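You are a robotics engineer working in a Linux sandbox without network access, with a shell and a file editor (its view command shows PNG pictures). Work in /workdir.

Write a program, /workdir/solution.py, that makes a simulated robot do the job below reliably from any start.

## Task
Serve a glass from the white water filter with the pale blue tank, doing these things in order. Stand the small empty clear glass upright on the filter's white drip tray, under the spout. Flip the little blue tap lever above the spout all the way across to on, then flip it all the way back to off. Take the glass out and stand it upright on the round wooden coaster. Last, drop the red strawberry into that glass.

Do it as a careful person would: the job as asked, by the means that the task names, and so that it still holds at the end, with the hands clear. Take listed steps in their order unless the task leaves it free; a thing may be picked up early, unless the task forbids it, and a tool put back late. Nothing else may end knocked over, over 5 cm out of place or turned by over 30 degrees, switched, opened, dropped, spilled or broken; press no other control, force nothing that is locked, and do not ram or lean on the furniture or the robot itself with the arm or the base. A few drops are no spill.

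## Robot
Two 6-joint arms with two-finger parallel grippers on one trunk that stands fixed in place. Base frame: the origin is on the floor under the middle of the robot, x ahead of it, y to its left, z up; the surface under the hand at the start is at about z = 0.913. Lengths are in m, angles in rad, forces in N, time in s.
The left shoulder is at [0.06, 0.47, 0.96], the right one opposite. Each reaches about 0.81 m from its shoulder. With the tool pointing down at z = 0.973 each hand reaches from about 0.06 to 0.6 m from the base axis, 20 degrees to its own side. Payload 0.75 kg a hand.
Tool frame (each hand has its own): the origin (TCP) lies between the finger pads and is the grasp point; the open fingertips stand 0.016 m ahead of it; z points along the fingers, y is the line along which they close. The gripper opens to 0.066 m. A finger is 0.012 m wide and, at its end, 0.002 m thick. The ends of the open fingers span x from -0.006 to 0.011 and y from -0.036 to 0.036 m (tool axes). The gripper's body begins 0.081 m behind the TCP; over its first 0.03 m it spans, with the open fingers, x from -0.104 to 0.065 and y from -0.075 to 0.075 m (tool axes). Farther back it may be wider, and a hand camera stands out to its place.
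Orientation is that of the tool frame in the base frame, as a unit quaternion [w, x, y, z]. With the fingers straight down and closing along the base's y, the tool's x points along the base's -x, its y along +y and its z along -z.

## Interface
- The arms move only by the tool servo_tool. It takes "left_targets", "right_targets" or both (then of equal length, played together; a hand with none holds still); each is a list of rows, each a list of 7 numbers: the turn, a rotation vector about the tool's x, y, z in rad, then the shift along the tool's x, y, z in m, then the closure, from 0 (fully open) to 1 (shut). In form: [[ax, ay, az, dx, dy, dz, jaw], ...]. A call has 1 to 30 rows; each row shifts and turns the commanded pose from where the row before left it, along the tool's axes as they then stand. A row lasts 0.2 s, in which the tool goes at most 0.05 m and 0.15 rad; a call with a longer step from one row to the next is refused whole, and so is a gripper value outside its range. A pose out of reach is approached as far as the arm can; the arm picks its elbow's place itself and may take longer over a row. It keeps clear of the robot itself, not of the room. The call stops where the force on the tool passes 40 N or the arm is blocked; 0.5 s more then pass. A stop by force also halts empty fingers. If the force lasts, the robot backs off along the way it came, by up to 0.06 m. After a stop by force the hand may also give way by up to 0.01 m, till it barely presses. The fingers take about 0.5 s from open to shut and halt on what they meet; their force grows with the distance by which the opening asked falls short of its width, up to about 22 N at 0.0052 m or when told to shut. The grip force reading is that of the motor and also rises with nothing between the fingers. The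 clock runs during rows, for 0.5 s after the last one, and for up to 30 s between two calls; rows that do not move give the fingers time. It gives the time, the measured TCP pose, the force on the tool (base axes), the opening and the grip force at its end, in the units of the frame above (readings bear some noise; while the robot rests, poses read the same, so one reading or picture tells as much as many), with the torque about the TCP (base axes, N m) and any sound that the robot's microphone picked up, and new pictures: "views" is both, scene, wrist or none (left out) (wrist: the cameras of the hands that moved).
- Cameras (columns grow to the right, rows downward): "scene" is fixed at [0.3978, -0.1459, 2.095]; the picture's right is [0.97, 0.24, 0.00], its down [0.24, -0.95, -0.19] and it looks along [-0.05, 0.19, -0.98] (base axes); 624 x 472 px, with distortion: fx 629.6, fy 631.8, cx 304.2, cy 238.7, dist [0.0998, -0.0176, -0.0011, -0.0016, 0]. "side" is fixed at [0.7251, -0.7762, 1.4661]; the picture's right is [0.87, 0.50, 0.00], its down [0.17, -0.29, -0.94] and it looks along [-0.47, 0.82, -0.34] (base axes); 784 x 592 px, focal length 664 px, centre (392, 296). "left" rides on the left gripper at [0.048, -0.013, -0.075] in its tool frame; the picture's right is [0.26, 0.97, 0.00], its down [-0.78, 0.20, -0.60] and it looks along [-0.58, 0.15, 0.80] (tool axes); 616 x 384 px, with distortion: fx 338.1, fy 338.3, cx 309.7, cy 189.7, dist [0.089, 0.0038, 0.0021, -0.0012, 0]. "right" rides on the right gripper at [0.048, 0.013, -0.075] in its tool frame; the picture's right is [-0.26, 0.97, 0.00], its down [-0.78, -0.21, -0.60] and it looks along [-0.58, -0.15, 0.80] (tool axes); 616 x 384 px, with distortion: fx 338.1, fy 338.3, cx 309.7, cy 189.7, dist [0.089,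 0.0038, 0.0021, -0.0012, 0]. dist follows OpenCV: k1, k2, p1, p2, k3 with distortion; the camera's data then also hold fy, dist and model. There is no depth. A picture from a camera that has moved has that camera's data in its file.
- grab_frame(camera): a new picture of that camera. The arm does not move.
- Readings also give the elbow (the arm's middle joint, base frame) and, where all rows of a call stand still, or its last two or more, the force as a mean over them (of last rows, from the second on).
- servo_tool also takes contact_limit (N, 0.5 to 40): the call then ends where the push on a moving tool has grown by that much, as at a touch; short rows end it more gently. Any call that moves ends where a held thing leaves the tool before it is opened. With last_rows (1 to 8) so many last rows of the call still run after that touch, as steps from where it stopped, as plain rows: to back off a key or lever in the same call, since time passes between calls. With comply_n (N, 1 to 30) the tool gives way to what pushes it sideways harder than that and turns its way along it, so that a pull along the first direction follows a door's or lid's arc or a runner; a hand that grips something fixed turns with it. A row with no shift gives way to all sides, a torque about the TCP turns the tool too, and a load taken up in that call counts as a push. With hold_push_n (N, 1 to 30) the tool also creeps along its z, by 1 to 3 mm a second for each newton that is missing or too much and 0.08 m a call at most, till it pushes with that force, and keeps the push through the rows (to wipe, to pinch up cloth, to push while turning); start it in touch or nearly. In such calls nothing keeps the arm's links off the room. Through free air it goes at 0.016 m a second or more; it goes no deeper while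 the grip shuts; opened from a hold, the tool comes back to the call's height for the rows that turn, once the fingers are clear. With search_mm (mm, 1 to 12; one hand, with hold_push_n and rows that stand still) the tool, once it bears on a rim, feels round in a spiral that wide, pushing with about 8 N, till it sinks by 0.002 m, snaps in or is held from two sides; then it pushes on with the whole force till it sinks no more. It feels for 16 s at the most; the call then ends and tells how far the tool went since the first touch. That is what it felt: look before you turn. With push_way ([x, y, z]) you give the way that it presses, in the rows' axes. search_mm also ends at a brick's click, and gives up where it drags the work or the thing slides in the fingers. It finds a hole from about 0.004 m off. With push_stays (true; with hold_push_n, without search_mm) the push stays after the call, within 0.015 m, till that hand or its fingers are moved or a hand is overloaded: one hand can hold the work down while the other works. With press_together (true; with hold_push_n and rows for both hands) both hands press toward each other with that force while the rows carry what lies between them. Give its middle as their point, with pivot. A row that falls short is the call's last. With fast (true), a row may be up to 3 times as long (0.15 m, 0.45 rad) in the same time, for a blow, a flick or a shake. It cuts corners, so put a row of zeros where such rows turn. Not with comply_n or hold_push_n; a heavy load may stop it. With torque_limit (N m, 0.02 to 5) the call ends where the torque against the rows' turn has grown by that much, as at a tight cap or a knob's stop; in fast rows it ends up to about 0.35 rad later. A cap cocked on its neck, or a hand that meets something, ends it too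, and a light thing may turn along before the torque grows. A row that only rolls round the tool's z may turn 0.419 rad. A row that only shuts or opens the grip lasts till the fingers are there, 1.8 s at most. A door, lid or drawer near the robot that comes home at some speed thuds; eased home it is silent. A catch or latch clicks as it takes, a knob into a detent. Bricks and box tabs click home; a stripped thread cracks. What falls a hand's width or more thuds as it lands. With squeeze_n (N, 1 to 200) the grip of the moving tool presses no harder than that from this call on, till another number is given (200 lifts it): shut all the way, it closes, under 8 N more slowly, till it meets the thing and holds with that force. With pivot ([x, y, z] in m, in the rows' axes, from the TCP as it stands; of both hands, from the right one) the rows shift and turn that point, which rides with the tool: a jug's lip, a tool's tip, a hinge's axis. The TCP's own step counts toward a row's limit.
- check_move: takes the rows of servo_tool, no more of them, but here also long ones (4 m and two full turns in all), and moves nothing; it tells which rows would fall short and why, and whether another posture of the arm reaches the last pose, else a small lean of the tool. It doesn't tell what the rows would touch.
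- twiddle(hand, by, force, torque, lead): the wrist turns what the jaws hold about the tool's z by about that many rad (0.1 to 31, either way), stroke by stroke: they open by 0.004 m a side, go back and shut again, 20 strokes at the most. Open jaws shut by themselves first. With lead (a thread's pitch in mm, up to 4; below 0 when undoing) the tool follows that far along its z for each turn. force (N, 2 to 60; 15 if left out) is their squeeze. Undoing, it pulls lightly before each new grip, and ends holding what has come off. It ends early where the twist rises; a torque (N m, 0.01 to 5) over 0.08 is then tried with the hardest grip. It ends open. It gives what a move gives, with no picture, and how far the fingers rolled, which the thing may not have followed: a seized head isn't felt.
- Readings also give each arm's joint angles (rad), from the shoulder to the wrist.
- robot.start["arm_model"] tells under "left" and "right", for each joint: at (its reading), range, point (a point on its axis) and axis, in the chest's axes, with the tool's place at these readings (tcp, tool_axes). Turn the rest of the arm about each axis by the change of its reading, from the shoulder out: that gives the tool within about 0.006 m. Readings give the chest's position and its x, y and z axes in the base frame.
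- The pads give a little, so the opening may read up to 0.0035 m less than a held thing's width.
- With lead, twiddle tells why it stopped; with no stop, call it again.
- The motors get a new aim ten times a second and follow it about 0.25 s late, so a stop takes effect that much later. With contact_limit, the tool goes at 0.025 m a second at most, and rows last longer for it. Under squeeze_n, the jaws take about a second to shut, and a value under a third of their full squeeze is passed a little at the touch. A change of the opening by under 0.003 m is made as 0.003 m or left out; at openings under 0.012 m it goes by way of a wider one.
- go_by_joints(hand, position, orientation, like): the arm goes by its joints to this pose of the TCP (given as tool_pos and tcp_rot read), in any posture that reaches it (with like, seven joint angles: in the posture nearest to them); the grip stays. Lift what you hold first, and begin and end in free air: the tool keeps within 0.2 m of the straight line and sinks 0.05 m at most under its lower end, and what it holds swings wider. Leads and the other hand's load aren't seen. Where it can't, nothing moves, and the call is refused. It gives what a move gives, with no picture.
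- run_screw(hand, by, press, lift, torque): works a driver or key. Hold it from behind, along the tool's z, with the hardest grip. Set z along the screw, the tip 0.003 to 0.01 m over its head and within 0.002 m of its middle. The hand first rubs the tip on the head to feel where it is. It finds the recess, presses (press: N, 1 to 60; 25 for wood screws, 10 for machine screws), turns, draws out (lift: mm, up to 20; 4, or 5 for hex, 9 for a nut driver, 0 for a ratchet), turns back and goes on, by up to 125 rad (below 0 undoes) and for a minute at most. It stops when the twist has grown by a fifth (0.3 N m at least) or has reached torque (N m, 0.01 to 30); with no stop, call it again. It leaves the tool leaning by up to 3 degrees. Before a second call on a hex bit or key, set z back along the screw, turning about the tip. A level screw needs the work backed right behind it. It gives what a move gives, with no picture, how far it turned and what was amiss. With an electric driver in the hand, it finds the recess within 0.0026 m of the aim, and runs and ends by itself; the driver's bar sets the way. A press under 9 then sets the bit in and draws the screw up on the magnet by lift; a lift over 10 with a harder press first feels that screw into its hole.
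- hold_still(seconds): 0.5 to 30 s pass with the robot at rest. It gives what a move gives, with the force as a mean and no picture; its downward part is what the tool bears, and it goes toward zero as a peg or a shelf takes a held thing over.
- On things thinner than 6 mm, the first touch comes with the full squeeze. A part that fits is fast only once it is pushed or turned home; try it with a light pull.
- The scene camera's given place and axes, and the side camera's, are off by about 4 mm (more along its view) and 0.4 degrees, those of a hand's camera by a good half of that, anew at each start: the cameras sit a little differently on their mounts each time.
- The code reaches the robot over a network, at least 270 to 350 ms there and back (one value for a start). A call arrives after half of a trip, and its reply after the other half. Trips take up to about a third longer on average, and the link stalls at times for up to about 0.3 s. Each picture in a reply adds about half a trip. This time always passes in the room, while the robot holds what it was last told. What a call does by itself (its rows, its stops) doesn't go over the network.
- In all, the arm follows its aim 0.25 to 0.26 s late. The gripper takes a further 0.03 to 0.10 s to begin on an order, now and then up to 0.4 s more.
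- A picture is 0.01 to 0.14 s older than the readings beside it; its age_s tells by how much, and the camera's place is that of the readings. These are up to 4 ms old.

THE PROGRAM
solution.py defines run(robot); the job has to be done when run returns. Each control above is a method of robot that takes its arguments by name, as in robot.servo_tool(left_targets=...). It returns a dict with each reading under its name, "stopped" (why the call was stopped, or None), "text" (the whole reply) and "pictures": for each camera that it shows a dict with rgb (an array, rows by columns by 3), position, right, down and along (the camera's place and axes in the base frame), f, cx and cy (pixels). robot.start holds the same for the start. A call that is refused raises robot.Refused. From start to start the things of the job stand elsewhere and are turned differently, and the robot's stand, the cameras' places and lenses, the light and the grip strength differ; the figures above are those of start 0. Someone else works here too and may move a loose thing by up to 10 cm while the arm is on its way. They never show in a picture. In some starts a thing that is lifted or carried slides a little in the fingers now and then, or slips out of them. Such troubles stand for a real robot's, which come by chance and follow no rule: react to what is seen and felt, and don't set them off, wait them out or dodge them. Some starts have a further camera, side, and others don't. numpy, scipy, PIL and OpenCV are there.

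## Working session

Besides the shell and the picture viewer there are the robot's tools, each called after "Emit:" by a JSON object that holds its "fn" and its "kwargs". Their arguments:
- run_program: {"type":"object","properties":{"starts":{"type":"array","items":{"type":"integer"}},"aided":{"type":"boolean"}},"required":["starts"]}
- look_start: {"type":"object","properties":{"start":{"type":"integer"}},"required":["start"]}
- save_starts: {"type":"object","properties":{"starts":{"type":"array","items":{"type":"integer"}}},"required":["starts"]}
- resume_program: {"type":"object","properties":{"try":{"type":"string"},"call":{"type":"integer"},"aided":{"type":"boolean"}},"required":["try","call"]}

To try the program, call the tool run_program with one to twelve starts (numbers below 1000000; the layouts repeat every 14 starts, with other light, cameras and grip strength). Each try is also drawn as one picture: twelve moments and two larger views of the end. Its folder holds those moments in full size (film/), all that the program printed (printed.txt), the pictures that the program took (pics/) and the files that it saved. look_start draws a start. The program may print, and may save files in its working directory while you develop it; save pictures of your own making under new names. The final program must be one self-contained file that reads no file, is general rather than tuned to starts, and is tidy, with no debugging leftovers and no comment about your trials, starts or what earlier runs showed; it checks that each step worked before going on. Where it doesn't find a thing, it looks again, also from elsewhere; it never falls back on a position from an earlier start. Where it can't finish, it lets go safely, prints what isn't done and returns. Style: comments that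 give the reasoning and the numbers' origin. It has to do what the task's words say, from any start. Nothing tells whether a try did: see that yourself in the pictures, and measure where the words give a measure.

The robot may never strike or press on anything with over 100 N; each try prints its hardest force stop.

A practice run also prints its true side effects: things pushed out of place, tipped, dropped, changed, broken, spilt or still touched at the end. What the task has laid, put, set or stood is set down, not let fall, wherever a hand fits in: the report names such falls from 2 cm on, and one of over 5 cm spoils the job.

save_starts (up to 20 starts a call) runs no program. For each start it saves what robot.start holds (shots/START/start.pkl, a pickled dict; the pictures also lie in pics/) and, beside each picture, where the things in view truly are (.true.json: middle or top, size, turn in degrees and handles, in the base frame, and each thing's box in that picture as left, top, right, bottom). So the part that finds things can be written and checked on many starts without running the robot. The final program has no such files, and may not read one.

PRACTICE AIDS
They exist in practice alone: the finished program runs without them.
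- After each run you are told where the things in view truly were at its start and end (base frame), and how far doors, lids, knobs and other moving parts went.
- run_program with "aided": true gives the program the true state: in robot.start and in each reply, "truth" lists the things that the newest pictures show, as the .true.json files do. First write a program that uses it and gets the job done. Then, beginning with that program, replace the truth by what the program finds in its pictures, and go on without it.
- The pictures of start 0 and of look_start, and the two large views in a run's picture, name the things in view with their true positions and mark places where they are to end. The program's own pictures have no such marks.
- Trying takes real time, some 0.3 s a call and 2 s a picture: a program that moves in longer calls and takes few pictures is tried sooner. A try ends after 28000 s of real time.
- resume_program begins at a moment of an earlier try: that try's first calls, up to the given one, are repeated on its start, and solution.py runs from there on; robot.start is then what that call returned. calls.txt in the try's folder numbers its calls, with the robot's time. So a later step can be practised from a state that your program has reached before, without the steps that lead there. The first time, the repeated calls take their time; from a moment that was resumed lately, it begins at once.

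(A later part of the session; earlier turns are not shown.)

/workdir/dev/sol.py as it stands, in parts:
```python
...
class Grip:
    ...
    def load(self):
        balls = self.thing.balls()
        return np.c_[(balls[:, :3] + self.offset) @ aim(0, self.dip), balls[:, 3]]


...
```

Emit:
{"fn": "run_program", "kwargs": {"starts": [1000,1001,1002,1003,1004,1005,1006,1007,1008,1009,1010,1011]}}

```text
start 1000: the program ran to its end; ended at 277 s after 141 calls; force stops 0; side effects: none; picture: runs/041_start1000/film.png
truly, at the start (base frame, m): juice glass middle [0.465, -0.135, 0.956], turned 67.0 degrees; water filter stand top [0.5, 0.1, 0.929], turned -90.0 degrees; water filter tap middle [0.524, 0.1, 1.094], turned to -0.0 degrees (shut 0.0, open 38.0); coaster middle [0.349, -0.299, 0.916], turned -11.0 degrees; strawberry middle [0.389, -0.009, 0.93], turned 115.0 degrees; lemon half middle [0.4, -0.65, 0.931], turned -90.0 degrees; batter jug middle [0.59, 0.394, 0.973], turned -120.0 degrees; orange half middle [0.4, -0.75, 0.931], turned -90.0 degrees; water pitcher middle [0.614, -0.337, 0.998], turned -110.0 degrees; grounds cup middle [0.62, -0.5, 0.938], turned -90.0 degrees; teaspoon middle [0.608, -0.62, 0.918], turned -82.0 degrees
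truly, at the end (base frame, m): juice glass middle [0.35, -0.299, 0.962], turned 62.0 degrees; water filter stand top [0.5, 0.1, 0.929], turned -90.0 degrees; water filter tap middle [0.523, 0.1, 1.094], turned to 0.2 degrees (shut 0.0, open 38.0); coaster middle [0.349, -0.299, 0.916], turned -11.0 degrees; strawberry middle [0.347, -0.301, 0.945], turned 116.0 degrees; lemon half middle [0.4, -0.65, 0.931], turned -90.0 degrees; batter jug middle [0.59, 0.394, 0.973], turned -120.0 degrees; orange half middle [0.4, -0.75, 0.931], turned -90.0 degrees; water pitcher middle [0.614, -0.337, 0.998], turned -110.0 degrees; grounds cup middle [0.62, -0.5, 0.938], turned -90.0 degrees; teaspoon middle [0.608, -0.62, 0.918], turned -82.0 degrees
truly, parts that move: water filter tap turns from 0 (shut) to 38 (open) degrees: -0 at the start, -0 to 37.9 on the way, 0.2 at the end; waffle iron switch turns from 0 (shut) to 38 (open) degrees: 0 at the start, 0 to 0 on the way, 0 at the end; waffle iron lid turns from 0 (shut) to 100 (open) degrees: -0 at the start, -0 to -0 on the way, -0 at the end; citrus press lever turns from -75 (shut) to 0 (open) degrees: -75 at the start, -75 to -75 on the way, -75 at the end
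Done.

start 1001: the program ran to its end; ended at 223 s after 118 calls; force stops 0; side effects: none; picture: runs/041_start1001/film.png
truly, at the start (base frame, m): juice glass middle [0.583, 0.149, 0.956], turned 49.0 degrees; water filter stand top [0.5, 0.3, 0.929], turned -90.0 degrees; water filter tap middle [0.524, 0.3, 1.094], turned to -0.0 degrees (shut 0.0, open 38.0); coaster middle [0.385, -0.112, 0.916], turned 146.0 degrees; strawberry middle [0.357, 0.132, 0.93], turned 130.0 degrees; lemon half middle [0.4, -0.45, 0.931], turned -90.0 degrees; orange half middle [0.4, -0.55, 0.931], turned -90.0 degrees; orange half middle [0.4, -0.65, 0.931], turned -90.0 degrees; filter tank middle [0.633, 0.3, 1.158], turned -90.0 degrees; batter jug middle [0.59, 0.594, 0.973], turned -120.0 degrees; mug middle [0.579, -0.643, 0.961], turned -130.0 degrees; water filter middle [0.57, 0.3, 0.998], turned -90.0 degrees; teaspoon middle [0.608, -0.42, 0.918], turned -82.0 degrees; coffee bean jar middle [0.67, -0.51, 0.973], turned -90.0 degrees; grounds cup middle [0.62, -0.3, 0.938], turned -90.0 degrees; waffle iron switch middle [0.684, 0.489, 0.935], turned to 0.0 degrees (shut 0.0, open 38.0)
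truly, at the end (base frame, m): juice glass middle [0.386, -0.112, 0.962], turned -3.0 degrees; water filter stand top [0.5, 0.3, 0.929], turned -90.0 degrees; water filter tap middle [0.524, 0.3, 1.094], turned to 0.1 degrees (shut 0.0, open 38.0); coaster middle [0.385, -0.112, 0.916], turned 146.0 degrees; strawberry middle [0.392, -0.109, 0.945], turned 112.0 degrees; lemon half middle [0.4, -0.45, 0.931], turned -90.0 degrees; orange half middle [0.4, -0.55, 0.931], turned -90.0 degrees; orange half middle [0.4, -0.65, 0.931], turned -90.0 degrees; filter tank middle [0.633, 0.3, 1.158], turned -90.0 degrees; batter jug middle [0.59, 0.594, 0.973], turned -120.0 degrees; mug middle [0.579, -0.643, 0.961], turned -130.0 degrees; water filter middle [0.57, 0.3, 0.998], turned -90.0 degrees; teaspoon middle [0.608, -0.42, 0.918], turned -82.0 degrees; coffee bean jar middle [0.67, -0.51, 0.973], turned -90.0 degrees; grounds cup middle [0.62, -0.3, 0.938], turned -90.0 degrees; waffle iron switch middle [0.684, 0.489, 0.935], turned to 0.0 degrees (shut 0.0, open 38.0)
truly, parts that move: water filter tap turns from 0 (shut) to 38 (open) degrees: -0 at the start, -0 to 37.9 on the way, 0.1 at the end; waffle iron switch turns from 0 (shut) to 38 (open) degrees: 0 at the start, 0 to 0 on the way, 0 at the end; citrus press lever turns from -75 (shut) to 0 (open) degrees: -75 at the start, -75 to -75 on the way, -75 at the end; soda maker head slides from 0 (shut) to 83 (open) mm: 0 at the start, 0 to 0 on the way, 0 at the end; waffle iron lid turns from 0 (shut) to 100 (open) degrees: -0 at the start, -0 to -0 on the way, -0 at the end
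Trying to stand the glass on the tray: the glass has moved.
Done.

start 1002: the program ran to its end; ended at 205 s after 105 calls; force stops 0; side effects: none; picture: runs/041_start1002/film.png
truly, at the start (base frame, m): juice glass middle [0.449, -0.009, 0.956], turned 134.0 degrees; water filter stand top [0.5, 0.15, 0.929], turned -90.0 degrees; water filter tap middle [0.524, 0.15, 1.094], turned to -0.0 degrees (shut 0.0, open 38.0); coaster middle [0.327, -0.17, 0.916], turned 110.0 degrees; strawberry middle [0.323, -0.05, 0.93], turned 75.0 degrees; lemon half middle [0.4, -0.6, 0.931], turned -90.0 degrees; orange half middle [0.4, -0.7, 0.931], turned -90.0 degrees; batter jug middle [0.59, 0.444, 0.973], turned -120.0 degrees; grounds cup middle [0.62, -0.45, 0.938], turned -90.0 degrees; teaspoon middle [0.608, -0.57, 0.918], turned -82.0 degrees; water pitcher middle [0.614, -0.287, 0.998], turned -110.0 degrees; orange half middle [0.4, -0.8, 0.931], turned -90.0 degrees
truly, at the end (base frame, m): juice glass middle [0.327, -0.17, 0.962], turned 104.0 degrees; water filter stand top [0.5, 0.15, 0.929], turned -90.0 degrees; water filter tap middle [0.524, 0.15, 1.094], turned to 0.1 degrees (shut 0.0, open 38.0); coaster middle [0.327, -0.17, 0.916], turned 110.0 degrees; strawberry middle [0.33, -0.175, 0.944], turned 54.0 degrees; lemon half middle [0.4, -0.6, 0.931], turned -90.0 degrees; orange half middle [0.4, -0.7, 0.931], turned -90.0 degrees; batter jug middle [0.59, 0.444, 0.973], turned -120.0 degrees; grounds cup middle [0.62, -0.45, 0.938], turned -90.0 degrees; teaspoon middle [0.608, -0.57, 0.918], turned -82.0 degrees; water pitcher middle [0.614, -0.287, 0.998], turned -110.0 degrees; orange half middle [0.4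, -0.8, 0.931], turned -90.0 degrees
truly, parts that move: water filter tap turns from 0 (shut) to 38 (open) degrees: -0 at the start, -0 to 37.9 on the way, 0.1 at the end; waffle iron switch turns from 0 (shut) to 38 (open) degrees: 0 at the start, 0 to 0 on the way, 0 at the end; waffle iron lid turns from 0 (shut) to 100 (open) degrees: -0 at the start, -0 to -0 on the way, -0 at the end
Done.

start 1003: the program ran to its end; ended at 246 s after 127 calls; force stops 0; side effects: none; picture: runs/041_start1003/film.png
truly, at the start (base frame, m): juice glass middle [0.577, -0.1, 0.956], turned -78.0 degrees; water filter stand top [0.5, 0.15, 0.929], turned -90.0 degrees; water filter tap middle [0.524, 0.15, 1.094], turned to -0.0 degrees (shut 0.0, open 38.0); coaster middle [0.352, -0.098, 0.916], turned -176.0 degrees; strawberry middle [0.321, 0.045, 0.93], turned -172.0 degrees; lemon half middle [0.4, -0.6, 0.931], turned -90.0 degrees; orange half middle [0.4, -0.7, 0.931], turned -90.0 degrees; batter jug middle [0.59, 0.444, 0.973], turned -120.0 degrees; grounds cup middle [0.62, -0.45, 0.938], turned -90.0 degrees; teaspoon middle [0.608, -0.57, 0.918], turned -82.0 degrees; water pitcher middle [0.614, -0.287, 0.998], turned -110.0 degrees; orange half middle [0.4, -0.8, 0.931], turned -90.0 degrees
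truly, at the end (base frame, m): juice glass middle [0.352, -0.099, 0.962], turned -79.0 degrees; water filter stand top [0.5, 0.151, 0.929], turned -90.0 degrees; water filter tap middle [0.524, 0.151, 1.094], turned to 0.1 degrees (shut 0.0, open 38.0); coaster middle [0.352, -0.098, 0.916], turned -176.0 degrees; strawberry middle [0.352, -0.099, 0.945], turned -172.0 degrees; lemon half middle [0.4, -0.6, 0.931], turned -90.0 degrees; orange half middle [0.4, -0.7, 0.931], turned -90.0 degrees; batter jug middle [0.59, 0.444, 0.973], turned -120.0 degrees; grounds cup middle [0.62, -0.45, 0.938], turned -90.0 degrees; teaspoon middle [0.608, -0.57, 0.918], turned -82.0 degrees; water pitcher middle [0.614, -0.287, 0.998], turned -110.0 degrees; orange half middle [0.4, -0.8, 0.931], turned -90.0 degrees
truly, parts that move: water filter tap turns from 0 (shut) to 38 (open) degrees: -0 at the start, -0 to 37.7 on the way, 0.1 at the end; soda maker head slides from 0 (shut) to 83 (open) mm: 0 at the start, 0 to 0 on the way, 0 at the end; soda maker button slides from 0 (shut) to 4 (open) mm: -0 at the start, -0 to -0 on the way, -0 at the end; waffle iron switch turns from 0 (shut) to 38 (open) degrees: 0 at the start, 0 to 0 on the way, 0 at the end; waffle iron lid turns from 0 (shut) to 100 (open) degrees: -0 at the start, -0 to -0 on the way, -0 at the end; citrus press lever turns from -75 (shut) to 0 (open) degrees: -75 at the start, -75 to -75 on the way, -75 at the end
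Done.

start 1004: the program ran to its end; ended at 205 s after 105 calls; force stops 0; side effects: none; picture: runs/041_start1004/film.png
truly, at the start (base frame, m): juice glass middle [0.458, -0.045, 0.956], turned -61.0 degrees; water filter stand top [0.5, 0.1, 0.929], turned -90.0 degrees; water filter tap middle [0.524, 0.1, 1.094], turned to -0.0 degrees (shut 0.0, open 38.0); coaster middle [0.311, -0.151, 0.916], turned -133.0 degrees; strawberry middle [0.332, -0.041, 0.93], turned 137.0 degrees; lemon half middle [0.4, -0.65, 0.931], turned -90.0 degrees; batter jug middle [0.59, 0.394, 0.973], turned -120.0 degrees; orange half middle [0.4, -0.75, 0.931], turned -90.0 degrees; water pitcher middle [0.614, -0.337, 0.998], turned -110.0 degrees; grounds cup middle [0.62, -0.5, 0.938], turned -90.0 degrees; teaspoon middle [0.608, -0.62, 0.918], turned -82.0 degrees
truly, at the end (base frame, m): juice glass middle [0.31, -0.153, 0.962], turned -72.0 degrees; water filter stand top [0.5, 0.1, 0.929], turned -90.0 degrees; water filter tap middle [0.524, 0.1, 1.094], turned to 0.0 degrees (shut 0.0, open 38.0); coaster middle [0.311, -0.151, 0.916], turned -133.0 degrees; strawberry middle [0.302, -0.154, 0.945], turned 132.0 degrees; lemon half middle [0.4, -0.65, 0.931], turned -90.0 degrees; batter jug middle [0.59, 0.394, 0.973], turned -120.0 degrees; orange half middle [0.4, -0.75, 0.931], turned -90.0 degrees; water pitcher middle [0.614, -0.337, 0.998], turned -110.0 degrees; grounds cup middle [0.62, -0.5, 0.938], turned -90.0 degrees; teaspoon middle [0.608, -0.62, 0.918], turned -82.0 degrees
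truly, parts that move: water filter tap turns from 0 (shut) to 38 (open) degrees: -0 at the start, -0 to 37.8 on the way, 0 at the end; waffle iron switch turns from 0 (shut) to 38 (open) degrees: 0 at the start, 0 to 0 on the way, 0 at the end; waffle iron lid turns from 0 (shut) to 100 (open) degrees: -0 at the start, -0 to -0 on the way, -0 at the end
Done.

start 1005: the program ran to its end; ended at 238 s after 116 calls; force stops 0; side effects: none; picture: runs/041_start1005/film.png
truly, at the start (base frame, m): juice glass middle [0.454, -0.113, 0.956], turned -3.0 degrees; water filter tap middle [0.574, 0.1, 1.094], turned to -0.0 degrees (shut 0.0, open 38.0); coaster middle [0.47, -0.23, 0.916], turned 164.0 degrees; strawberry middle [0.353, -0.134, 0.93], turned -42.0 degrees; lemon half middle [0.45, -0.65, 0.931], turned -90.0 degrees; orange half middle [0.45, -0.75, 0.931], turned -90.0 degrees; batter jug middle [0.64, 0.394, 0.973], turned -120.0 degrees; water pitcher middle [0.664, -0.337, 0.998], turned -110.0 degrees; grounds cup middle [0.67, -0.5, 0.938], turned -90.0 degrees
truly, at the end (base frame, m): juice glass middle [0.47, -0.229, 0.962], turned 16.0 degrees; water filter stand top [0.549, 0.1, 0.929], turned -90.0 degrees; water filter tap middle [0.573, 0.1, 1.094], turned to 0.1 degrees (shut 0.0, open 38.0); coaster middle [0.47, -0.23, 0.916], turned 164.0 degrees; strawberry middle [0.467, -0.233, 0.945], turned -41.0 degrees; lemon half middle [0.45, -0.65, 0.931], turned -90.0 degrees; orange half middle [0.45, -0.75, 0.931], turned -90.0 degrees; batter jug middle [0.64, 0.394, 0.973], turned -120.0 degrees; water pitcher middle [0.664, -0.337, 0.998], turned -110.0 degrees; grounds cup middle [0.67, -0.5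, 0.938], turned -90.0 degrees
truly, parts that move: water filter tap turns from 0 (shut) to 38 (open) degrees: -0 at the start, -0 to 37.9 on the way, 0.1 at the end; waffle iron switch turns from 0 (shut) to 38 (open) degrees: 0 at the start, 0 to 0 on the way, 0 at the end; waffle iron lid turns from 0 (shut) to 100 (open) degrees: -0 at the start, -0 to -0 on the way, -0 at the end; citrus press lever turns from -75 (shut) to 0 (open) degrees: -75 at the start, -75 to -75 on the way, -75 at the end
Done.

start 1006: the program ran to its end; ended at 286 s after 137 calls; force stops 0; side effects: none; picture: runs/041_start1006/film.png
truly, at the start (base frame, m): juice glass middle [0.595, -0.131, 0.956], turned -27.0 degrees; water filter stand top [0.55, 0.15, 0.929], turned -90.0 degrees; water filter tap middle [0.574, 0.15, 1.094], turned to -0.0 degrees (shut 0.0, open 38.0); coaster middle [0.374, -0.244, 0.916], turned -145.0 degrees; strawberry middle [0.414, -0.122, 0.93], turned -68.0 degrees; lemon half middle [0.45, -0.6, 0.931], turned -90.0 degrees; orange half middle [0.45, -0.7, 0.931], turned -90.0 degrees; batter jug middle [0.64, 0.444, 0.973], turned -120.0 degrees; grounds cup middle [0.67, -0.45, 0.938], turned -90.0 degrees; orange half middle [0.45, -0.8, 0.931], turned -90.0 degrees; teaspoon middle [0.658, -0.57, 0.918], turned -82.0 degrees; water pitcher middle [0.664, -0.287, 0.998], turned -110.0 degrees
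truly, at the end (base frame, m): juice glass middle [0.375, -0.244, 0.962], turned -37.0 degrees; water filter stand top [0.55, 0.15, 0.929], turned -90.0 degrees; water filter tap middle [0.574, 0.15, 1.094], turned to 0.1 degrees (shut 0.0, open 38.0); coaster middle [0.374, -0.244, 0.916], turned -145.0 degrees; strawberry middle [0.38, -0.239, 0.945], turned -64.0 degrees; lemon half middle [0.45, -0.6, 0.931], turned -90.0 degrees; orange half middle [0.45, -0.7, 0.931], turned -90.0 degrees; batter jug middle [0.64, 0.444, 0.973], turned -120.0 degrees; grounds cup middle [0.67, -0.45, 0.938], turned -90.0 degrees; orange half middle [0.45, -0.8, 0.931], turned -90.0 degrees; teaspoon middle [0.658, -0.57, 0.918], turned -82.0 degrees; water pitcher middle [0.664, -0.287, 0.998], turned -110.0 degrees
truly, parts that move: water filter tap turns from 0 (shut) to 38 (open) degrees: -0 at the start, -0 to 37.8 on the way, 0.1 at the end; soda maker head slides from 0 (shut) to 83 (open) mm: 0 at the start, 0 to 0 on the way, 0 at the end; soda maker button slides from 0 (shut) to 4 (open) mm: -0 at the start, -0 to -0 on the way, -0 at the end; waffle iron switch turns from 0 (shut) to 38 (open) degrees: 0 at the start, 0 to 0 on the way, 0 at the end; waffle iron lid turns from 0 (shut) to 100 (open) degrees: -0 at the start, -0 to -0 on the way, -0 at the end; citrus press lever turns from -75 (shut) to 0 (open) degrees: -75 at the start, -75 to -75 on the way, -75 at the end
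Done.

start 1007: the program ran to its end; ended at 256 s after 124 calls; force stops 0; side effects: none; picture: runs/041_start1007/film.png
truly, at the start (base frame, m): juice glass middle [0.337, -0.141, 0.956], turned -144.0 degrees; water filter stand top [0.5, 0.05, 0.929], turned -90.0 degrees; water filter tap middle [0.524, 0.05, 1.094], turned to -0.0 degrees (shut 0.0, open 38.0); coaster middle [0.311, -0.294, 0.916], turned -164.0 degrees; strawberry middle [0.326, -0.065, 0.93], turned -169.0 degrees; lemon half middle [0.4, -0.7, 0.931], turned -90.0 degrees; batter jug middle [0.59, 0.344, 0.973], turned -120.0 degrees; water pitcher middle [0.614, -0.387, 0.998], turned -110.0 degrees; grounds cup middle [0.62, -0.55, 0.938], turned -90.0 degrees; orange half middle [0.4, -0.8, 0.931], turned -90.0 degrees; teaspoon middle [0.608, -0.67, 0.918], turned -82.0 degrees
truly, at the end (base frame, m): juice glass middle [0.311, -0.293, 0.962], turned -103.0 degrees; water filter stand top [0.499, 0.048, 0.929], turned -89.0 degrees; water filter tap middle [0.523, 0.049, 1.094], turned to -0.0 degrees (shut 0.0, open 38.0); coaster middle [0.311, -0.294, 0.916], turned -164.0 degrees; strawberry middle [0.307, -0.299, 0.945], turned 174.0 degrees; lemon half middle [0.4, -0.7, 0.931], turned -90.0 degrees; batter jug middle [0.59, 0.344, 0.973], turned -120.0 degrees; water pitcher middle [0.614, -0.387, 0.998], turned -110.0 degrees; grounds cup middle [0.62, -0.55, 0.938], turned -90.0 degrees; orange half middle [0.4, -0.8, 0.931], turned -90.0 degrees; teaspoon middle [0.608, -0.67, 0.918], turned -82.0 degrees
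truly, parts that move: water filter tap turns from 0 (shut) to 38 (open) degrees: -0 at the start, -0 to 37.9 on the way, -0 at the end; waffle iron switch turns from 0 (shut) to 38 (open) degrees: 0 at the start, 0 to 0 on the way, 0 at the end; waffle iron lid turns from 0 (shut) to 100 (open) degrees: -0 at the start, -0 to -0 on the way, -0 at the end; soda maker head slides from 0 (shut) to 83 (open) mm: 0 at the start, 0 to 0 on the way, 0 at the end
Trying to stand the glass on the coaster: the glass has slid in the fingers.
Done.

start 1008: the program ran to its end; ended at 209 s after 106 calls; force stops 0; side effects: none; picture: runs/041_start1008/film.png
truly, at the start (base frame, m): juice glass middle [0.467, 0.016, 0.956], turned -62.0 degrees; water filter stand top [0.5, 0.2, 0.929], turned -90.0 degrees; water filter tap middle [0.524, 0.2, 1.094], turned to -0.0 degrees (shut 0.0, open 38.0); coaster middle [0.311, -0.142, 0.916], turned -33.0 degrees; strawberry middle [0.302, 0.034, 0.93], turned -139.0 degrees; lemon half middle [0.4, -0.55, 0.931], turned -90.0 degrees; orange half middle [0.4, -0.65, 0.931], turned -90.0 degrees; batter jug middle [0.59, 0.494, 0.973], turned -120.0 degrees; orange half middle [0.4, -0.75, 0.931], turned -90.0 degrees; grounds cup middle [0.62, -0.4, 0.938], turned -90.0 degrees; teaspoon middle [0.608, -0.52, 0.918], turned -82.0 degrees; filter tank middle [0.633, 0.2, 1.158], turned -90.0 degrees; water pitcher middle [0.614, -0.237, 0.998], turned -110.0 degrees; mug middle [0.579, -0.743, 0.961], turned -130.0 degrees; coffee bean jar middle [0.67, -0.61, 0.973], turned -90.0 degrees
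truly, at the end (base frame, m): juice glass middle [0.31, -0.141, 0.962], turned -62.0 degrees; water filter stand top [0.499, 0.2, 0.929], turned -90.0 degrees; water filter tap middle [0.523, 0.2, 1.094], turned to -0.0 degrees (shut 0.0, open 38.0); coaster middle [0.311, -0.142, 0.916], turned -33.0 degrees; strawberry middle [0.313, -0.134, 0.945], turned -138.0 degrees; lemon half middle [0.4, -0.55, 0.931], turned -90.0 degrees; orange half middle [0.4, -0.65, 0.931], turned -90.0 degrees; batter jug middle [0.59, 0.494, 0.973], turned -120.0 degrees; orange half middle [0.4, -0.75, 0.931], turned -90.0 degrees; grounds cup middle [0.62, -0.4, 0.938], turned -90.0 degrees; teaspoon middle [0.608, -0.52, 0.918], turned -82.0 degrees; water pitcher middle [0.614, -0.237, 0.998], turned -110.0 degrees; filter tank middle [0.632, 0.2, 1.158], turned -90.0 degrees; mug middle [0.579, -0.743, 0.961], turned -130.0 degrees; coffee bean jar middle [0.67, -0.61, 0.973], turned -90.0 degrees; water filter middle [0.569, 0.2, 0.998], turned -90.0 degrees
truly, parts that move: water filter tap turns from 0 (shut) to 38 (open) degrees: -0 at the start, -0 to 37.8 on the way, -0 at the end; waffle iron switch turns from 0 (shut) to 38 (open) degrees: 0 at the start, 0 to 0 on the way, 0 at the end; waffle iron lid turns from 0 (shut) to 100 (open) degrees: -0 at the start, -0 to -0 on the way, -0 at the end
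Done.

start 1009: the program ran to its end; ended at 216 s after 113 calls; force stops 0; side effects: none; picture: runs/041_start1009/film.png
truly, at the start (base frame, m): juice glass middle [0.529, 0.116, 0.956], turned -54.0 degrees; water filter stand top [0.5, 0.3, 0.929], turned -90.0 degrees; water filter tap middle [0.524, 0.3, 1.094], turned to -0.0 degrees (shut 0.0, open 38.0); coaster middle [0.415, -0.057, 0.916], turned -24.0 degrees; strawberry middle [0.326, 0.101, 0.93], turned -105.0 degrees; lemon half middle [0.4, -0.45, 0.931], turned -90.0 degrees; orange half middle [0.4, -0.55, 0.931], turned -90.0 degrees; orange half middle [0.4, -0.65, 0.931], turned -90.0 degrees; filter tank middle [0.633, 0.3, 1.158], turned -90.0 degrees; batter jug middle [0.59, 0.594, 0.973], turned -120.0 degrees; mug middle [0.579, -0.643, 0.961], turned -130.0 degrees; teaspoon middle [0.608, -0.42, 0.918], turned -82.0 degrees; water filter middle [0.57, 0.3, 0.998], turned -90.0 degrees; coffee bean jar middle [0.67, -0.51, 0.973], turned -90.0 degrees; grounds cup middle [0.62, -0.3, 0.938], turned -90.0 degrees; waffle iron switch middle [0.684, 0.489, 0.935], turned to 0.0 degrees (shut 0.0, open 38.0)
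truly, at the end (base frame, m): juice glass middle [0.414, -0.055, 0.962], turned -85.0 degrees; water filter stand top [0.5, 0.3, 0.929], turned -90.0 degrees; water filter tap middle [0.524, 0.3, 1.094], turned to 0.1 degrees (shut 0.0, open 38.0); coaster middle [0.415, -0.057, 0.916], turned -24.0 degrees; strawberry middle [0.41, -0.055, 0.945], turned -115.0 degrees; lemon half middle [0.4, -0.45, 0.931], turned -90.0 degrees; orange half middle [0.4, -0.55, 0.931], turned -90.0 degrees; orange half middle [0.4, -0.65, 0.931], turned -90.0 degrees; filter tank middle [0.633, 0.3, 1.158], turned -90.0 degrees; batter jug middle [0.59, 0.594, 0.973], turned -120.0 degrees; mug middle [0.579, -0.643, 0.961], turned -130.0 degrees; water filter middle [0.57, 0.3, 0.998], turned -90.0 degrees; teaspoon middle [0.608, -0.42, 0.918], turned -82.0 degrees; coffee bean jar middle [0.67, -0.51, 0.973], turned -90.0 degrees; grounds cup middle [0.62, -0.3, 0.938], turned -90.0 degrees; waffle iron switch middle [0.684, 0.489, 0.935], turned to 0.0 degrees (shut 0.0, open 38.0)
truly, parts that move: water filter tap turns from 0 (shut) to 38 (open) degrees: -0 at the start, -0 to 37.9 on the way, 0.1 at the end; waffle iron switch turns from 0 (shut) to 38 (open) degrees: 0 at the start, 0 to 0 on the way, 0 at the end; waffle iron lid turns from 0 (shut) to 100 (open) degrees: -0 at the start, -0 to -0 on the way, -0 at the end
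Trying to stand the glass on the tray: the glass is not where it was.
Done.

start 1010: the program ran to its end; ended at 297 s after 149 calls; force stops 0; side effects: none; picture: runs/041_start1010/film.png
truly, at the start (base frame, m): juice glass middle [0.502, -0.153, 0.956], turned 76.0 degrees; water filter stand top [0.5, 0.1, 0.929], turned -90.0 degrees; water filter tap middle [0.524, 0.1, 1.094], turned to -0.0 degrees (shut 0.0, open 38.0); coaster middle [0.396, -0.343, 0.916], turned -67.0 degrees; strawberry middle [0.368, -0.121, 0.93], turned 172.0 degrees; lemon half middle [0.4, -0.65, 0.931], turned -90.0 degrees; batter jug middle [0.59, 0.394, 0.973], turned -120.0 degrees; orange half middle [0.4, -0.75, 0.931], turned -90.0 degrees; water pitcher middle [0.614, -0.337, 0.998], turned -110.0 degrees; grounds cup middle [0.62, -0.5, 0.938], turned -90.0 degrees; teaspoon middle [0.608, -0.62, 0.918], turned -82.0 degrees
truly, at the end (base frame, m): juice glass middle [0.397, -0.345, 0.962], turned 99.0 degrees; water filter stand top [0.5, 0.1, 0.929], turned -90.0 degrees; water filter tap middle [0.524, 0.1, 1.094], turned to 0.0 degrees (shut 0.0, open 38.0); coaster middle [0.396, -0.343, 0.916], turned -67.0 degrees; strawberry middle [0.394, -0.344, 0.945], turned 172.0 degrees; lemon half middle [0.4, -0.65, 0.931], turned -90.0 degrees; batter jug middle [0.59, 0.394, 0.973], turned -120.0 degrees; orange half middle [0.4, -0.75, 0.931], turned -90.0 degrees; water pitcher middle [0.614, -0.337, 0.998], turned -110.0 degrees; grounds cup middle [0.62, -0.5, 0.938], turned -90.0 degrees; teaspoon middle [0.608, -0.62, 0.918], turned -82.0 degrees
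truly, parts that move: water filter tap turns from 0 (shut) to 38 (open) degrees: -0 at the start, -0 to 37.8 on the way, 0 at the end; soda maker head slides from 0 (shut) to 83 (open) mm: 0 at the start, 0 to 0 on the way, 0 at the end; soda maker button slides from 0 (shut) to 4 (open) mm: -0 at the start, -0 to -0 on the way, -0 at the end; waffle iron switch turns from 0 (shut) to 38 (open) degrees: 0 at the start, 0 to 0 on the way, 0 at the end; waffle iron lid turns from 0 (shut) to 100 (open) degrees: -0 at the start, -0 to -0 on the way, -0 at the end
Trying to stand the glass on the coaster: stopped in row 4 (right hand): the held thing left the tool; the commanded pose is now the measured one.
Done.

start 1011: the program ran to its end; ended at 200 s after 100 calls; force stops 0; side effects: none; picture: runs/041_start1011/film.png
truly, at the start (base frame, m): juice glass middle [0.415, -0.088, 0.956], turned -178.0 degrees; water filter stand top [0.5, 0.1, 0.929], turned -90.0 degrees; water filter tap middle [0.524, 0.1, 1.094], turned to -0.0 degrees (shut 0.0, open 38.0); coaster middle [0.557, -0.163, 0.916], turned -122.0 degrees; strawberry middle [0.314, -0.121, 0.93], turned -164.0 degrees; lemon half middle [0.4, -0.65, 0.931], turned -90.0 degrees; batter jug middle [0.59, 0.394, 0.973], turned -120.0 degrees; orange half middle [0.4, -0.75, 0.931], turned -90.0 degrees; water pitcher middle [0.614, -0.337, 0.998], turned -110.0 degrees; grounds cup middle [0.62, -0.5, 0.938], turned -90.0 degrees; teaspoon middle [0.608, -0.62, 0.918], turned -82.0 degrees
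truly, at the end (base frame, m): juice glass middle [0.56, -0.161, 0.962], turned 171.0 degrees; water filter stand top [0.499, 0.1, 0.929], turned -90.0 degrees; water filter tap middle [0.523, 0.1, 1.094], turned to 0.1 degrees (shut 0.0, open 38.0); coaster middle [0.557, -0.163, 0.916], turned -122.0 degrees; strawberry middle [0.557, -0.162, 0.945], turned -163.0 degrees; lemon half middle [0.4, -0.65, 0.931], turned -90.0 degrees; batter jug middle [0.59, 0.394, 0.973], turned -120.0 degrees; orange half middle [0.4, -0.75, 0.931], turned -90.0 degrees; water pitcher middle [0.614, -0.337, 0.998], turned -110.0 degrees; grounds cup middle [0.62, -0.5, 0.938], turned -90.0 degrees; teaspoon middle [0.608, -0.62, 0.918], turned -82.0 degrees
truly, parts that move: water filter tap turns from 0 (shut) to 38 (open) degrees: -0 at the start, -0 to 38 on the way, 0.1 at the end; waffle iron switch turns from 0 (shut) to 38 (open) degrees: 0 at the start, 0 to 0 on the way, 0 at the end; waffle iron lid turns from 0 (shut) to 100 (open) degrees: -0 at the start, -0 to -0 on the way, -0 at the end; soda maker head slides from 0 (shut) to 83 (open) mm: 0 at the start, 0 to 0 on the way, 0 at the end; citrus press lever turns from -75 (shut) to 0 (open) degrees: -75 at the start, -75 to -75 on the way, -75 at the end
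Done.
```

View /workdir/runs/041_start1010/film.png

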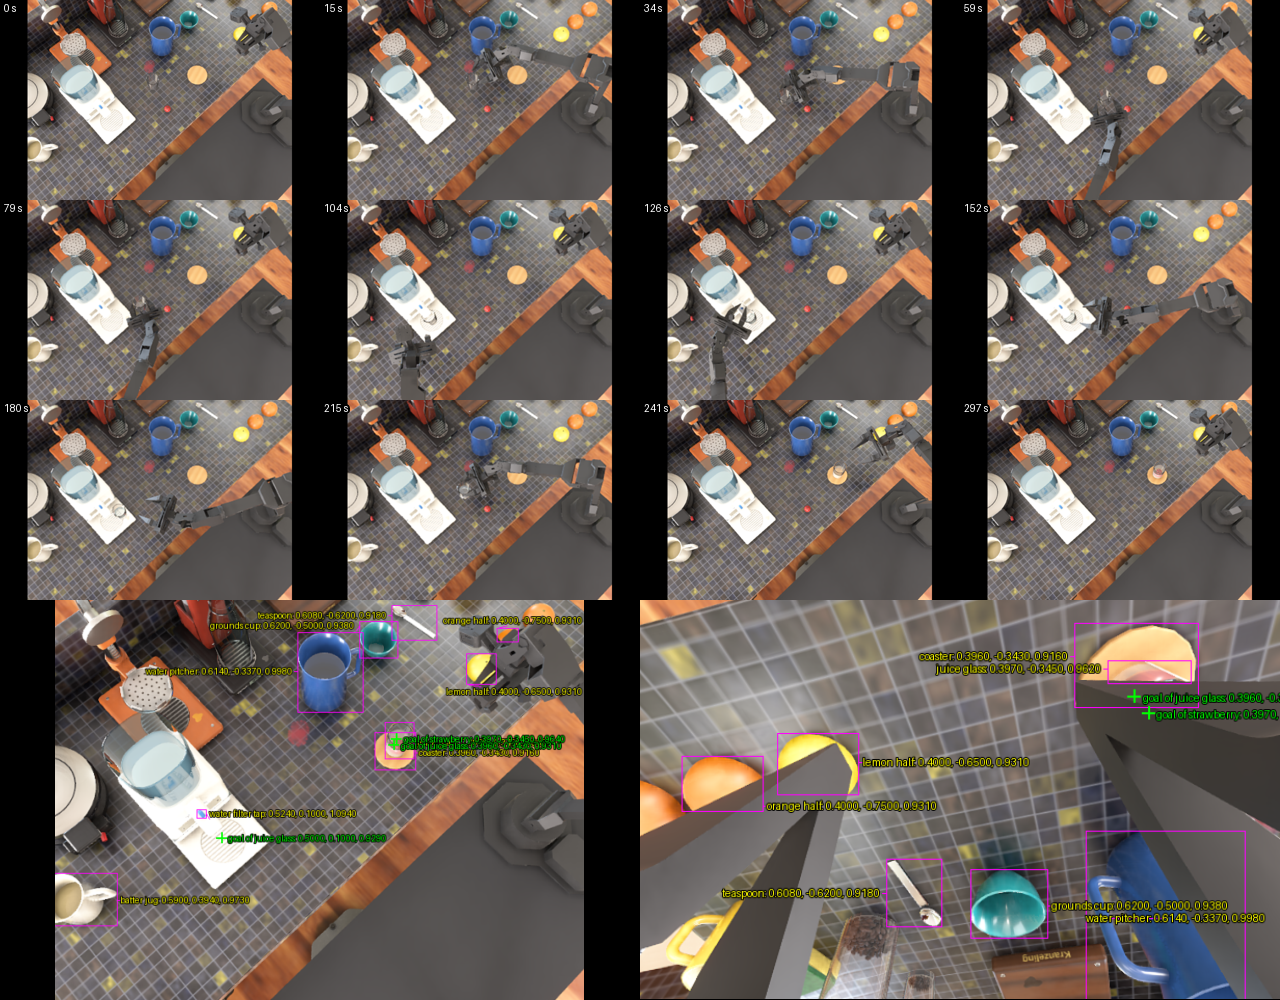

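View /workdir/runs/041_start1009/film.png

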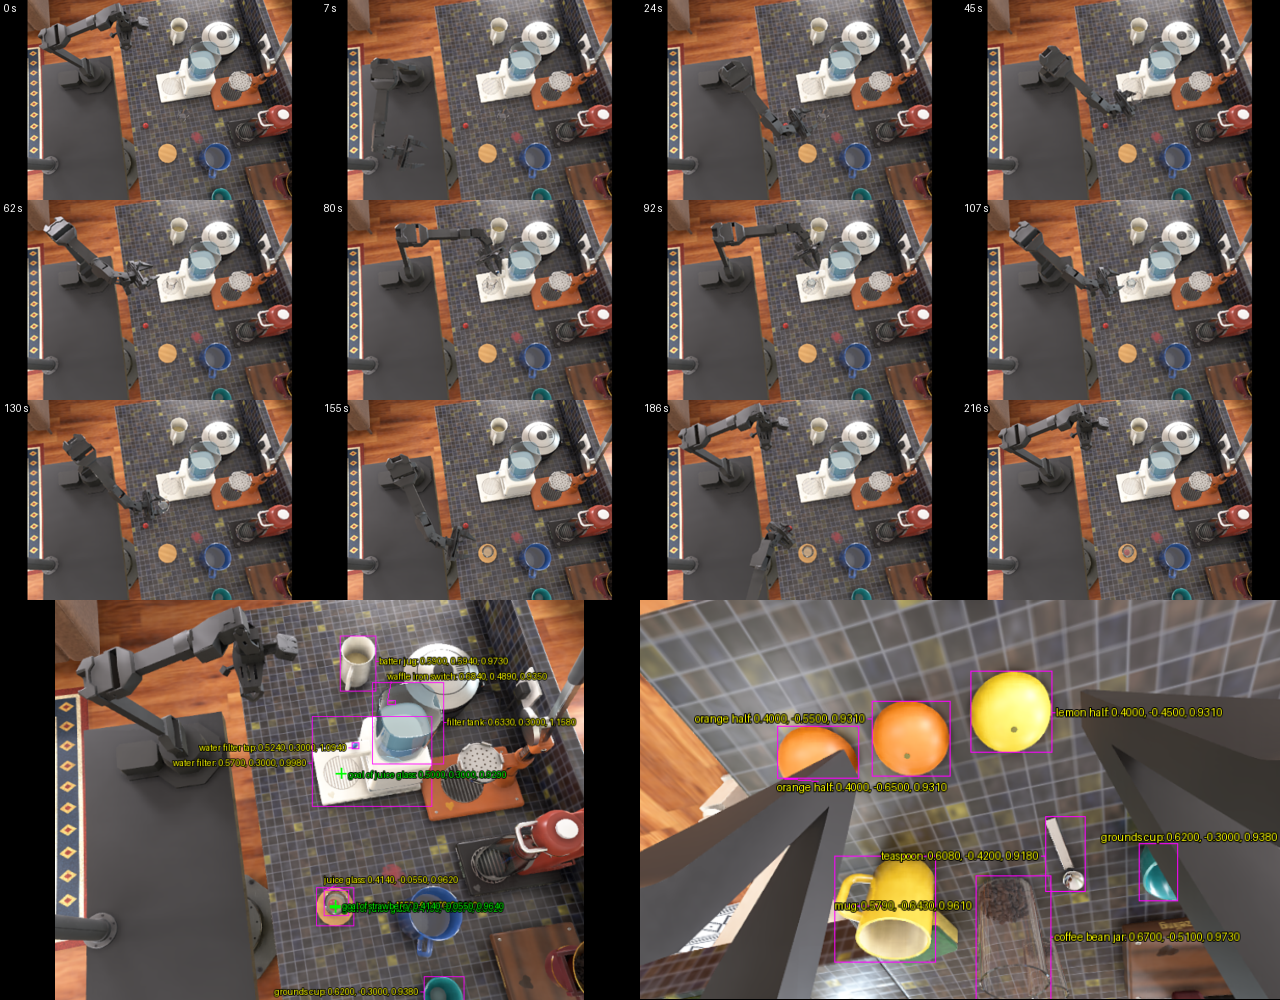

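```bash
cd /workdir; for d in runs/041*; do echo $d $(grep hold_still $d/calls.txt | head -1) ; done; ls runs/041_start1010; ls runs/041_start1010/pics | tail -5; cat runs/041_start1010/pics/$(ls runs/041_start1010/pics | grep json | tail -1)
```

```text
runs/041_start1000 58 112.8 s hold_still
runs/041_start1001 45 82.8 s hold_still
runs/041_start1002 38 75.5 s hold_still
runs/041_start1003 66 129.8 s hold_still
runs/041_start1004 40 77.2 s hold_still
runs/041_start1005 39 77.4 s hold_still
runs/041_start1006 59 120.4 s hold_still
runs/041_start1007 38 76.6 s hold_still
runs/041_start1008 40 78.9 s hold_still
runs/041_start1009 45 85.7 s hold_still
runs/041_start1010 63 125.6 s hold_still
runs/041_start1011 39 77.6 s hold_still
calls.txt
film
film.png
pics
printed.txt
solution.py
173_right.png
174_right.json
174_right.png
179_right.json
179_right.png
{"position": [0.33, -0.3594, 1.2139], "right": [-0.1854, -0.9684, -0.1667], "down": [-0.9802, 0.1943, -0.0384], "along": [0.0696, 0.1563, -0.9853], "f": 338.1, "cx": 309.7, "cy": 189.7, "fy": 338.3, "dist": [0.089, 0.0038, 0.0021, -0.0012, 0], "model": "radial", "age_s": 0.088}
```

```bash
cd /workdir && cat > dev/check_final.py <<'E'
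import sys,glob,json,cv2,numpy as np
rows=[]
for d in sorted(glob.glob(f'/workdir/runs/{sys.argv[1]}*')):
    P=sorted(glob.glob(d+'/pics/*.png')); W=[p for p in P if 'scene' not in p and 'side' not in p and '000_' not in p]
    z=lambda p: json.load(open(p[:-3]+'json'))['position'][2]
    # last wrist picture of the first stretch in which the camera is at the lever's height
    k=next(i for i in range(len(W)-5) if all(z(p)>1.165 for p in W[i:i+6]))
    while z(W[k+1])>1.165 and int(W[k+1].split('/')[-1][:3])-int(W[k].split('/')[-1][:3])<6 and not any(W[k]<p<W[k+1] for p in P if 'scene' in p): k+=1
    ims=[cv2.imread(p)[20:330,130:490] for p in (W[k],W[-1])]
    im=cv2.resize(np.hstack(ims),None,fx=.7,fy=.7,interpolation=cv2.INTER_AREA); cv2.putText(im,d[-4:],(4,16),0,.6,(0,255,255),2); rows.append(im)
while len(rows)%3: rows.append(rows[0]*0)
cv2.imwrite('/workdir/pics/final_'+sys.argv[1]+'.png',np.vstack([np.hstack(rows[i:i+3]) for i in range(0,len(rows),3)]))
E
python3 dev/check_final.py 041
```

```text
(no output)
```

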